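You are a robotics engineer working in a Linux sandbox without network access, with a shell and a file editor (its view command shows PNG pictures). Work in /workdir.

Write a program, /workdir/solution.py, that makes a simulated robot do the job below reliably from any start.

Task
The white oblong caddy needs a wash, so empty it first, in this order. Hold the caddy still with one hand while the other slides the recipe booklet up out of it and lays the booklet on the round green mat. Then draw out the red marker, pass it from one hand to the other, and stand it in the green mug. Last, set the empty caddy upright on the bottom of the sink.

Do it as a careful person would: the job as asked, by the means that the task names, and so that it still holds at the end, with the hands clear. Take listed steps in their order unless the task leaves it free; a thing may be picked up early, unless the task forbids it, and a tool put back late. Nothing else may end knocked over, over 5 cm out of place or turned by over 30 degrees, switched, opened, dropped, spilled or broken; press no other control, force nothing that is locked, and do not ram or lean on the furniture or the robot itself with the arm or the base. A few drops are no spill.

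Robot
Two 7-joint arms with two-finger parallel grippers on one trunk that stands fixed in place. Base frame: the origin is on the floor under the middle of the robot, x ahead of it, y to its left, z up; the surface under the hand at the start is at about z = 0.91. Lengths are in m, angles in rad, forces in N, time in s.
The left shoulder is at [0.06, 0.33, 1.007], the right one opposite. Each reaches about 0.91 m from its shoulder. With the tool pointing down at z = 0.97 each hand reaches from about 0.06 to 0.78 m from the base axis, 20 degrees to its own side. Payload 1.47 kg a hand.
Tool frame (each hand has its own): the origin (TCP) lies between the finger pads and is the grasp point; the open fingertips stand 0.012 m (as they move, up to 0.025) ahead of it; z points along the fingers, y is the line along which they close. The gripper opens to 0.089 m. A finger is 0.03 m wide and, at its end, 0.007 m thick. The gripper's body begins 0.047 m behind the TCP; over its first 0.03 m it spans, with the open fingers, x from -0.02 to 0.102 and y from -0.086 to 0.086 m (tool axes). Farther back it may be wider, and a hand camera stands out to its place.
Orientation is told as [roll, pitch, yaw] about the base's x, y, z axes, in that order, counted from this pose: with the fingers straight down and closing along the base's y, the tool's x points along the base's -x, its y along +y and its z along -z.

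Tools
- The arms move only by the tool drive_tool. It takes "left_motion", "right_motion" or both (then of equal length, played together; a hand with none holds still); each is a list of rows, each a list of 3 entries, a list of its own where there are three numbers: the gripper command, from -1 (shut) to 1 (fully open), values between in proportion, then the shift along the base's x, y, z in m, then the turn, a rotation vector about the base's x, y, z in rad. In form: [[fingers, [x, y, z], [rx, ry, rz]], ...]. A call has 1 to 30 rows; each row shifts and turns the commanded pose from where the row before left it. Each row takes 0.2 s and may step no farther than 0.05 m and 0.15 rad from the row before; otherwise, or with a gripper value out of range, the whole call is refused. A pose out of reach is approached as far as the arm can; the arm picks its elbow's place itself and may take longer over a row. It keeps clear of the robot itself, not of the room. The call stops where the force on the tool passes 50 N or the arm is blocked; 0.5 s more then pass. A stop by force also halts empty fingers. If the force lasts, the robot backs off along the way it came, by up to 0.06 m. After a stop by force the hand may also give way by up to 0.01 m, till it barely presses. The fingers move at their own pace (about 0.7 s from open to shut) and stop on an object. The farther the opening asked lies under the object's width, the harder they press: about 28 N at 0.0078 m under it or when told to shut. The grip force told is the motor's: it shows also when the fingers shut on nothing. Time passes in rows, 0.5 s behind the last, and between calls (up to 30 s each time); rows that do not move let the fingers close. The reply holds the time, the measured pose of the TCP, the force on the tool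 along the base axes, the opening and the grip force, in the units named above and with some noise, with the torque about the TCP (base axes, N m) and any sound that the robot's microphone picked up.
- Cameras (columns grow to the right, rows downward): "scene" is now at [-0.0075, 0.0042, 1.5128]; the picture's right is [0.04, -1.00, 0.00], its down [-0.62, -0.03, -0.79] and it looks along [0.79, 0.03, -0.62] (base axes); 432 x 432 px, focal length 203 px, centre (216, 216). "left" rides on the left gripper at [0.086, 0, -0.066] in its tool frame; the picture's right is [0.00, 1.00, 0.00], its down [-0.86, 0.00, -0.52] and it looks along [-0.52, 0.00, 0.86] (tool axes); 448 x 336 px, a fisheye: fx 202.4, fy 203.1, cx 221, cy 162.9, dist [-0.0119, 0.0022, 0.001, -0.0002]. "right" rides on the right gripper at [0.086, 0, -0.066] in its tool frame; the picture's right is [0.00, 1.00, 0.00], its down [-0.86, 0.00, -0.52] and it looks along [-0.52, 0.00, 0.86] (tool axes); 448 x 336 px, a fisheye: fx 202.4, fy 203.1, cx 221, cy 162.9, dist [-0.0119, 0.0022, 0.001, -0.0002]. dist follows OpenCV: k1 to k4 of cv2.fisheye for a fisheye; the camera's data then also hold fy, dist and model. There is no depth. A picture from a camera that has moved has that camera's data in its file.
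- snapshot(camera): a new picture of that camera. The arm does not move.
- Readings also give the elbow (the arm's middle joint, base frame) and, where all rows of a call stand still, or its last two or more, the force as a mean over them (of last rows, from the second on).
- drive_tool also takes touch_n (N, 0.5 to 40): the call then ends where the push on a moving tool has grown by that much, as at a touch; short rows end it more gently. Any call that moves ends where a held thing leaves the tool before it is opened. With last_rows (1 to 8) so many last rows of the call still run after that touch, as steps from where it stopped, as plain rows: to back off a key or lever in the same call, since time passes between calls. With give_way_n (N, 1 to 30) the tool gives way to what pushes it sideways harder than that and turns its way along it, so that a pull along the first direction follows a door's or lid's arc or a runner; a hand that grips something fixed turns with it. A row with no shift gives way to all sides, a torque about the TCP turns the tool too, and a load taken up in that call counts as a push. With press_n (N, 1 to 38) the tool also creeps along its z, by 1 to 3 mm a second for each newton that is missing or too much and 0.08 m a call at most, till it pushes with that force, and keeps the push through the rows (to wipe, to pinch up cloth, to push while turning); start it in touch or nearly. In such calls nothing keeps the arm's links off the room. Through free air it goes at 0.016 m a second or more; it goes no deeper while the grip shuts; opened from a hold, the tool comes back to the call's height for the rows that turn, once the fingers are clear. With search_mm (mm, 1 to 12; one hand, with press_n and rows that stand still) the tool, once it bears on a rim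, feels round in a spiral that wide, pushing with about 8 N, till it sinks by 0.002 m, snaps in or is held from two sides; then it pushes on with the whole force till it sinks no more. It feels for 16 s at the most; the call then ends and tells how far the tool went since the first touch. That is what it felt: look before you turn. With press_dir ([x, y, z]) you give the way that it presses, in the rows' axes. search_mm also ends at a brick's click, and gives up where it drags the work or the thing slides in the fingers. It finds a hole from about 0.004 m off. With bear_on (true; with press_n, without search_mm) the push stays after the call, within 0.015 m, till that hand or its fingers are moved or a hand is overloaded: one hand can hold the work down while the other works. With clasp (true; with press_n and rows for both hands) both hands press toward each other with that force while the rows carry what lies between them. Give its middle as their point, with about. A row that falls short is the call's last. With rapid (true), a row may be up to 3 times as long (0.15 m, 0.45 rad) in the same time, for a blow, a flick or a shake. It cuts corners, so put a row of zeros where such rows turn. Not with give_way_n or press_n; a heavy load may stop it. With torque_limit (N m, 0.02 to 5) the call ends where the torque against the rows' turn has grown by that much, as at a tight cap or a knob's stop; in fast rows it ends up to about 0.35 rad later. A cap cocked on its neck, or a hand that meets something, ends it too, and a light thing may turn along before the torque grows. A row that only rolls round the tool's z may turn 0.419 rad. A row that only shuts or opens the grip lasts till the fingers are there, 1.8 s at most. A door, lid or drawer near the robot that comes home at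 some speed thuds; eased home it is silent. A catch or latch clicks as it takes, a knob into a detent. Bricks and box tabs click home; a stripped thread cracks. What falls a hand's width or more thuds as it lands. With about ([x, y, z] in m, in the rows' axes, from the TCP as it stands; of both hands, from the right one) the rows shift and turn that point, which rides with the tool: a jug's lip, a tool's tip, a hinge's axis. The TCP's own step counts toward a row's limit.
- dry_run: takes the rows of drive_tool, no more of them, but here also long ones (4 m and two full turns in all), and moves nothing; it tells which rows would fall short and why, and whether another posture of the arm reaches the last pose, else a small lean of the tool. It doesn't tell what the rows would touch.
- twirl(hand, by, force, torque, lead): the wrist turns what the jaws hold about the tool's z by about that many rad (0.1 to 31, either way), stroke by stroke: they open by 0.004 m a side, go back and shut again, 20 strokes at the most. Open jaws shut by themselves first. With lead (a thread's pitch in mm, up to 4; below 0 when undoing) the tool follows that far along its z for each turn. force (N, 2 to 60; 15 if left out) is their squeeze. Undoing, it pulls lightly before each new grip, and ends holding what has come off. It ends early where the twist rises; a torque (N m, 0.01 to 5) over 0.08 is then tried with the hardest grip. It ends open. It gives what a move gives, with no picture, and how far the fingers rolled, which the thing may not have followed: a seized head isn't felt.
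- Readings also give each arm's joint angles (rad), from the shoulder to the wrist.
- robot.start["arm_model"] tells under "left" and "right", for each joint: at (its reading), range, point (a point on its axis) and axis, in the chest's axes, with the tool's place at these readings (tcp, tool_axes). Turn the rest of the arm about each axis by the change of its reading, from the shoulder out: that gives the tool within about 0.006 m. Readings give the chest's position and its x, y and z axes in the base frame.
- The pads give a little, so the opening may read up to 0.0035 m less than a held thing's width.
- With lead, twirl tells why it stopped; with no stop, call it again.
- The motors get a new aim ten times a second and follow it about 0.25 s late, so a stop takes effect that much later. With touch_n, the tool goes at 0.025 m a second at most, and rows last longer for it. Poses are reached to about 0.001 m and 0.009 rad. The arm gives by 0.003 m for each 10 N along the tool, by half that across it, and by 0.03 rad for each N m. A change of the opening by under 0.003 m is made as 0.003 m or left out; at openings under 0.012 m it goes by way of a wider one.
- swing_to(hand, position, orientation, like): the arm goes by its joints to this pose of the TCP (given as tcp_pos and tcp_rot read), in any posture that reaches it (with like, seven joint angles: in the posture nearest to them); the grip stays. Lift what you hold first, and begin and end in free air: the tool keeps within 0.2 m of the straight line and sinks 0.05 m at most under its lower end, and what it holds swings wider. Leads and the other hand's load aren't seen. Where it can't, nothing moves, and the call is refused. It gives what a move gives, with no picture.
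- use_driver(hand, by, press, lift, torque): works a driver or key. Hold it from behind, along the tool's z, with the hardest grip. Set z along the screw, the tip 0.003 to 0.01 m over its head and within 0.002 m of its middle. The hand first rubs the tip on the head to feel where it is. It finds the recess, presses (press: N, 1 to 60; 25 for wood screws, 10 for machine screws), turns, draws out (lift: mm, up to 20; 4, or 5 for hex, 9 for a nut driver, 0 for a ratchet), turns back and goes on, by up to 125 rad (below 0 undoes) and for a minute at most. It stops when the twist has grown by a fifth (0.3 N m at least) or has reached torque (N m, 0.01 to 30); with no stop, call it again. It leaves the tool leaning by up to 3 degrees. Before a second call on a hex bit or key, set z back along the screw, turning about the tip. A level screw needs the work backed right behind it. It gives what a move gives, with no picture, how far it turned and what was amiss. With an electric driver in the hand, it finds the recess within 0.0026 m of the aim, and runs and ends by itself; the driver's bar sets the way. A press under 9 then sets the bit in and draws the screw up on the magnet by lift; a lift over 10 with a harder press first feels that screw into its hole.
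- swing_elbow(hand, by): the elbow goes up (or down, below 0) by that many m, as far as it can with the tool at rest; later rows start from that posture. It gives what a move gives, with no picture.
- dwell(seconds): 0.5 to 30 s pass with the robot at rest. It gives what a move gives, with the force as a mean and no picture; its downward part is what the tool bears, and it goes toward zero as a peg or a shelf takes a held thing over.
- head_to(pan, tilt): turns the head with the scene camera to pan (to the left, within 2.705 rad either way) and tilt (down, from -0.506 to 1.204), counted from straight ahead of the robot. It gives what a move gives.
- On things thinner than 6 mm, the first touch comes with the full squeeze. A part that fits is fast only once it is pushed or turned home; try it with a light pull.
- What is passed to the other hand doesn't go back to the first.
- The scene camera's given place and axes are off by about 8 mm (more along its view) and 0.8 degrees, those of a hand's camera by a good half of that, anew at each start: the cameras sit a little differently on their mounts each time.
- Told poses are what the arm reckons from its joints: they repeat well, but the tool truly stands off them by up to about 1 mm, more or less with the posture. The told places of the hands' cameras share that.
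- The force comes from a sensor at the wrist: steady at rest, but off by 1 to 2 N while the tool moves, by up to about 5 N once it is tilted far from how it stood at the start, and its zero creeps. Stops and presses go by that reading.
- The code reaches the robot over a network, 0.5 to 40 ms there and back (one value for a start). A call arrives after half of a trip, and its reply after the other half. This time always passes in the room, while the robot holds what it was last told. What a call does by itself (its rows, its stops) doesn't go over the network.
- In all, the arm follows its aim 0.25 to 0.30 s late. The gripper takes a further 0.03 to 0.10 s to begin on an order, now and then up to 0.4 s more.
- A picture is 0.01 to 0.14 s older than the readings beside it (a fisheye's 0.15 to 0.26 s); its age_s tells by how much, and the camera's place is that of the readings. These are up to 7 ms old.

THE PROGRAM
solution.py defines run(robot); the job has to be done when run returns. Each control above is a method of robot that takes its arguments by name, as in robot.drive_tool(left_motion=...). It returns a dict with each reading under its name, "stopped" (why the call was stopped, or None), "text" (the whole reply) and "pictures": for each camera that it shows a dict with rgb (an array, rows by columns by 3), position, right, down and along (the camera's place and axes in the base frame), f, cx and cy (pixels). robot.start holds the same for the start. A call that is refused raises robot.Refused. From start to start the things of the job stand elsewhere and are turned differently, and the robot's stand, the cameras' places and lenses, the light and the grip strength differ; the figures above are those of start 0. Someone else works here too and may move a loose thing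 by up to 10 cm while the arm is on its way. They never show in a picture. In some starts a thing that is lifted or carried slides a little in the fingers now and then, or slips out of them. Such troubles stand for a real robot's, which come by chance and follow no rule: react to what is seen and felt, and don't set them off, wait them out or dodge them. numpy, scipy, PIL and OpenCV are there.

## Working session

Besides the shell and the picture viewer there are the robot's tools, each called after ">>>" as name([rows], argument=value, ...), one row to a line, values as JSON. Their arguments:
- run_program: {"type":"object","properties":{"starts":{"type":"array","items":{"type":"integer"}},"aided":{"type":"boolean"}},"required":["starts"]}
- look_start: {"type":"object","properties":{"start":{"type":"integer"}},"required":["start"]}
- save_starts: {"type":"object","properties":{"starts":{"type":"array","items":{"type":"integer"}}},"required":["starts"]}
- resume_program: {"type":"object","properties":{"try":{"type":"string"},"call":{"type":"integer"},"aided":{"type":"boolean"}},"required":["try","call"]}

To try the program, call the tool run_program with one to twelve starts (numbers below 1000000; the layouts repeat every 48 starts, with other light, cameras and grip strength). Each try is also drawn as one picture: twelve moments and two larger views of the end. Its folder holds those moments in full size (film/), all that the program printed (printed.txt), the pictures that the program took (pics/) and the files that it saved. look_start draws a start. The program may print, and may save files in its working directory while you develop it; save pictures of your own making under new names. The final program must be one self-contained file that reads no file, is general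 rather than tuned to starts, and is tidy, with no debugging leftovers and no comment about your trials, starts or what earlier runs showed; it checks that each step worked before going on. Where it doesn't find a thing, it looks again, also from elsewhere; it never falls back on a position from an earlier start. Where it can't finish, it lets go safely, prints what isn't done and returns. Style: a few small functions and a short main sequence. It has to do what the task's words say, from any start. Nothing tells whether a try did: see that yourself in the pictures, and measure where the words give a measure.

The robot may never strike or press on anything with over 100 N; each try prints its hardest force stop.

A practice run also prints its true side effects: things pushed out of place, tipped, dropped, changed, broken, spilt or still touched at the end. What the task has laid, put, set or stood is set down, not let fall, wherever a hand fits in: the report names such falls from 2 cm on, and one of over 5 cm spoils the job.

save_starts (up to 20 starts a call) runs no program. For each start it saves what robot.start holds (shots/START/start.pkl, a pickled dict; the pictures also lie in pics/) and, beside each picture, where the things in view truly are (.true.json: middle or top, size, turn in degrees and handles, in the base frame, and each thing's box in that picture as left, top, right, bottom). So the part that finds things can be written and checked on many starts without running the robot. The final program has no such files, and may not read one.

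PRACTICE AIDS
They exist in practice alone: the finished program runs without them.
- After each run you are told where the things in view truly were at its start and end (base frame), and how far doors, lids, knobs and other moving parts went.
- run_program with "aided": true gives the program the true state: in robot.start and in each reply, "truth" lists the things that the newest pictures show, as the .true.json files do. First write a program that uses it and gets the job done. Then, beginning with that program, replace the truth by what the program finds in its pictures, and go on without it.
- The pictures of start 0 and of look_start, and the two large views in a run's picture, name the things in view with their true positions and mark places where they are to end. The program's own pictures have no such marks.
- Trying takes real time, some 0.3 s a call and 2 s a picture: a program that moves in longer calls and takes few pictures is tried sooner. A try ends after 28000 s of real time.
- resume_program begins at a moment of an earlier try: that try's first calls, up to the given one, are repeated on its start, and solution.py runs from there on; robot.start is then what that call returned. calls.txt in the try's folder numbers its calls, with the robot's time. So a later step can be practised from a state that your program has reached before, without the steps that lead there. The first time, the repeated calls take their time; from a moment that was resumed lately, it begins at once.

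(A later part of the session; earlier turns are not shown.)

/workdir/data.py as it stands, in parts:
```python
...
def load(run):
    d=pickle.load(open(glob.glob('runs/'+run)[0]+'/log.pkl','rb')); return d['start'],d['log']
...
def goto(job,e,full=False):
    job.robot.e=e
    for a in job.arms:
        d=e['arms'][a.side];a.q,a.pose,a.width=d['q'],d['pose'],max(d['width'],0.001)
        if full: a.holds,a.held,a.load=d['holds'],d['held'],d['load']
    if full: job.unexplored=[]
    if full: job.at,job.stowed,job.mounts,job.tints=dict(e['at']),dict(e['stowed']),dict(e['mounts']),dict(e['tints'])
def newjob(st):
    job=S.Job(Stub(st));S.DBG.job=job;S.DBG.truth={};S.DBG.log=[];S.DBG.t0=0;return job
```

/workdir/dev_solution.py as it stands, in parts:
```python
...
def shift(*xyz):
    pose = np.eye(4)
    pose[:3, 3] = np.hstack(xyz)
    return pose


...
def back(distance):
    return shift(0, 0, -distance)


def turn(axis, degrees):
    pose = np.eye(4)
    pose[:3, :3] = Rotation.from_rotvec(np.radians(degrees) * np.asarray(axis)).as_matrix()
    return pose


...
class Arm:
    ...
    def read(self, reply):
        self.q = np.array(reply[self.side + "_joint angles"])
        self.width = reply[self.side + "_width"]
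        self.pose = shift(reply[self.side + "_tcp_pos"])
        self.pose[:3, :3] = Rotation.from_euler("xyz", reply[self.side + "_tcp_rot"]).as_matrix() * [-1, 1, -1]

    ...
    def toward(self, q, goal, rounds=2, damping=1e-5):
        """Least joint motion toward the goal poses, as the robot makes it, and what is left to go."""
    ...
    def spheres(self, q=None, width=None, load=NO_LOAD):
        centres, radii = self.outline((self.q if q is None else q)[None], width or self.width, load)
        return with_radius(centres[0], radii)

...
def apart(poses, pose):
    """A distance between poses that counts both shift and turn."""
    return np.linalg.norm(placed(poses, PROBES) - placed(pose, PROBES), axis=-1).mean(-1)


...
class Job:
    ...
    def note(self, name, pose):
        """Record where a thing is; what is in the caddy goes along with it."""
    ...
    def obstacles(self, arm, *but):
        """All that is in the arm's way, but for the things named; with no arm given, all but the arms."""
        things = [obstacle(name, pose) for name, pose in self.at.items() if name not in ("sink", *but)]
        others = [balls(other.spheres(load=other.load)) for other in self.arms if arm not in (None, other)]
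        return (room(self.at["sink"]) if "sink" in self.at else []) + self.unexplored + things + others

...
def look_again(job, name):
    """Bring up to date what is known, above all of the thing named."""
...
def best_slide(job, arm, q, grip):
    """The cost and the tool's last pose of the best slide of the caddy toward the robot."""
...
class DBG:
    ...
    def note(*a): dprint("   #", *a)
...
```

View /workdir/v/a.png

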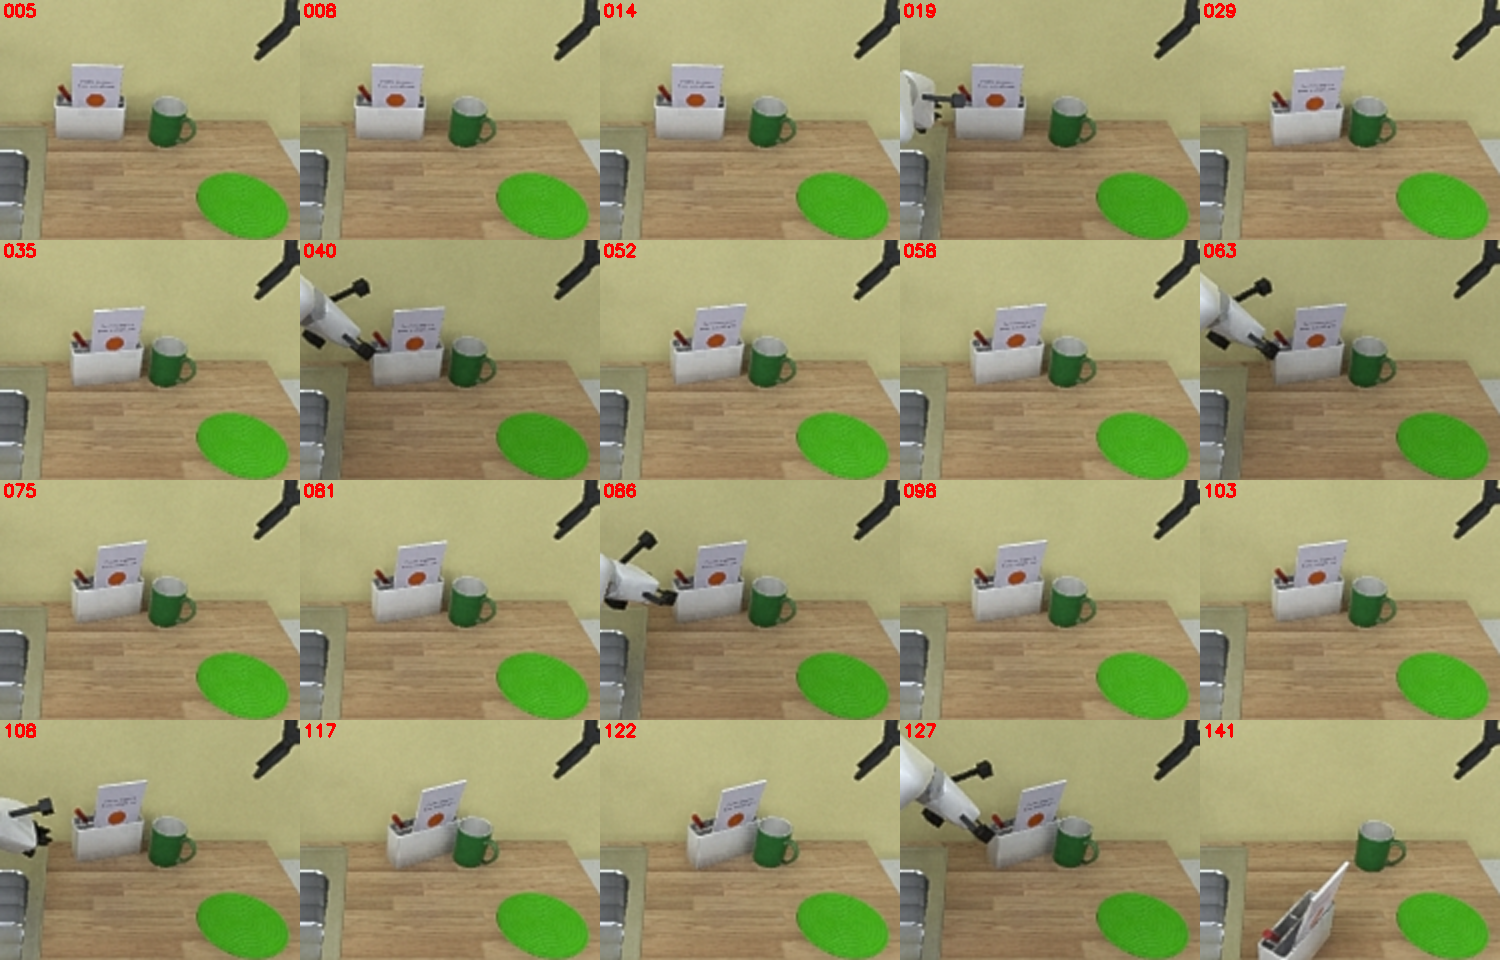

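```bash
cd /workdir; grep -n "slide inf" runs/*/dbg.txt; grep -B8 "slide inf" runs/018_start208/dbg.txt | cut -c1-150; mkdir -p /tmp/dv; cp dev_solution.py /tmp/dv/solution.py; cp data.py dev.py /tmp/dv/; cat > /tmp/dv/r.py <<'EOF'
from data import *
import re
txt=open('runs/018_start208/dbg.txt').read().split('# slide')[:-1]
k=[i for i,p in enumerate(open('runs/018_start208/dbg.txt').read().split('# slide')[1:]) if 'inf' in p[:12]][0]
i=int(re.findall(r'look (\d+)',txt[k])[-1])
st,L=load('018_start208');job=newjob(st);S.DBG.pic=lambda j,c,r:r
e=L[i];goto(job,e,True);S.DBG.fresh=e['fresh'];S.look_again(job,'caddy');arm=job.left
G=job.at['caddy']@S.DRAGS;way=S.apart(G@S.back(.065),arm.pose).argmin();grip=G[way]
q=arm.toward(arm.q[None],grip[None],8)[0][0]
real=S.rehearse
for dx,dyaw in S.product((-.004,0,.004),(-6,0,6)):
    c0=e['at']['caddy'];job.note('caddy',S.shift(dx,0,0)@c0@S.turn(S.Z,dyaw));out=[]
    for m in (.001,-.002,-.005):
        S.rehearse=lambda a,q,l,w,mm=m:real(a,q,l,w,mm);out.append(round(S.best_slide(job,arm,q,grip)[0],1))
    print(dx,dyaw,out)
sp=arm.spheres(q,0.058)
print([round(float((o(sp[:,:3])-sp[:,3]).min()),4) for o in job.obstacles(arm,'caddy',*job.stowed)])
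sp=arm.spheres(q,0.089)
print([round(float((o(sp[:,:3])-sp[:,3]).min()),4) for o in job.obstacles(arm,'caddy',*job.stowed)])
EOF
python3 /tmp/dv/r.py
```

```text
   # check mat 464 1.02
   # check mug 634 0.23
   found mug 0.14 61:0.21 61:0.21 61:0.21 [ 0.727 -0.244  0.91 ] err [-7. -3.]
   found caddy 0.14 418:0.32 420:0.32 190:0.21 [ 0.732 -0.114  0.91 ] err [-2.  1.  0. -2.]
-0.004 -6 [np.float64(7.2), np.float64(5.1), np.float64(4.0)]
-0.004 0 [np.float64(7.2), np.float64(5.0), np.float64(4.0)]
-0.004 6 [np.float64(10.8), np.float64(8.5), np.float64(5.3)]
0 -6 [np.float64(7.3), np.float64(5.1), np.float64(4.1)]
0 0 [np.float64(7.6), np.float64(5.2), np.float64(4.1)]
0 6 [np.float64(11.7), np.float64(9.2), np.float64(6.5)]
0.004 -6 [np.float64(7.4), np.float64(5.2), np.float64(4.1)]
0.004 0 [np.float64(9.8), np.float64(6.0), np.float64(4.5)]
0.004 6 [np.float64(13.2), np.float64(10.1), np.float64(6.8)]
[0.0515, 0.0358, 0.1125, 0.0818, 0.1069, 0.2393, 0.0847, 0.2517]
[0.0564, 0.0295, 0.1125, 0.0818, 0.1069, 0.2308, 0.088, 0.2517]
```

```bash
cd /workdir && md5sum solution.py clean.py && wc -l solution.py && python3 -c "import ast;ast.parse(open('solution.py').read());print('parses')" && grep -nE "DBG|open\(|pickle|truth|np\.load|imread" solution.py; echo "grep done"
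```

```text
9462664567f6eb26865d9d544ccba18a  solution.py
9462664567f6eb26865d9d544ccba18a  clean.py
1410 solution.py
parses
grep done
```

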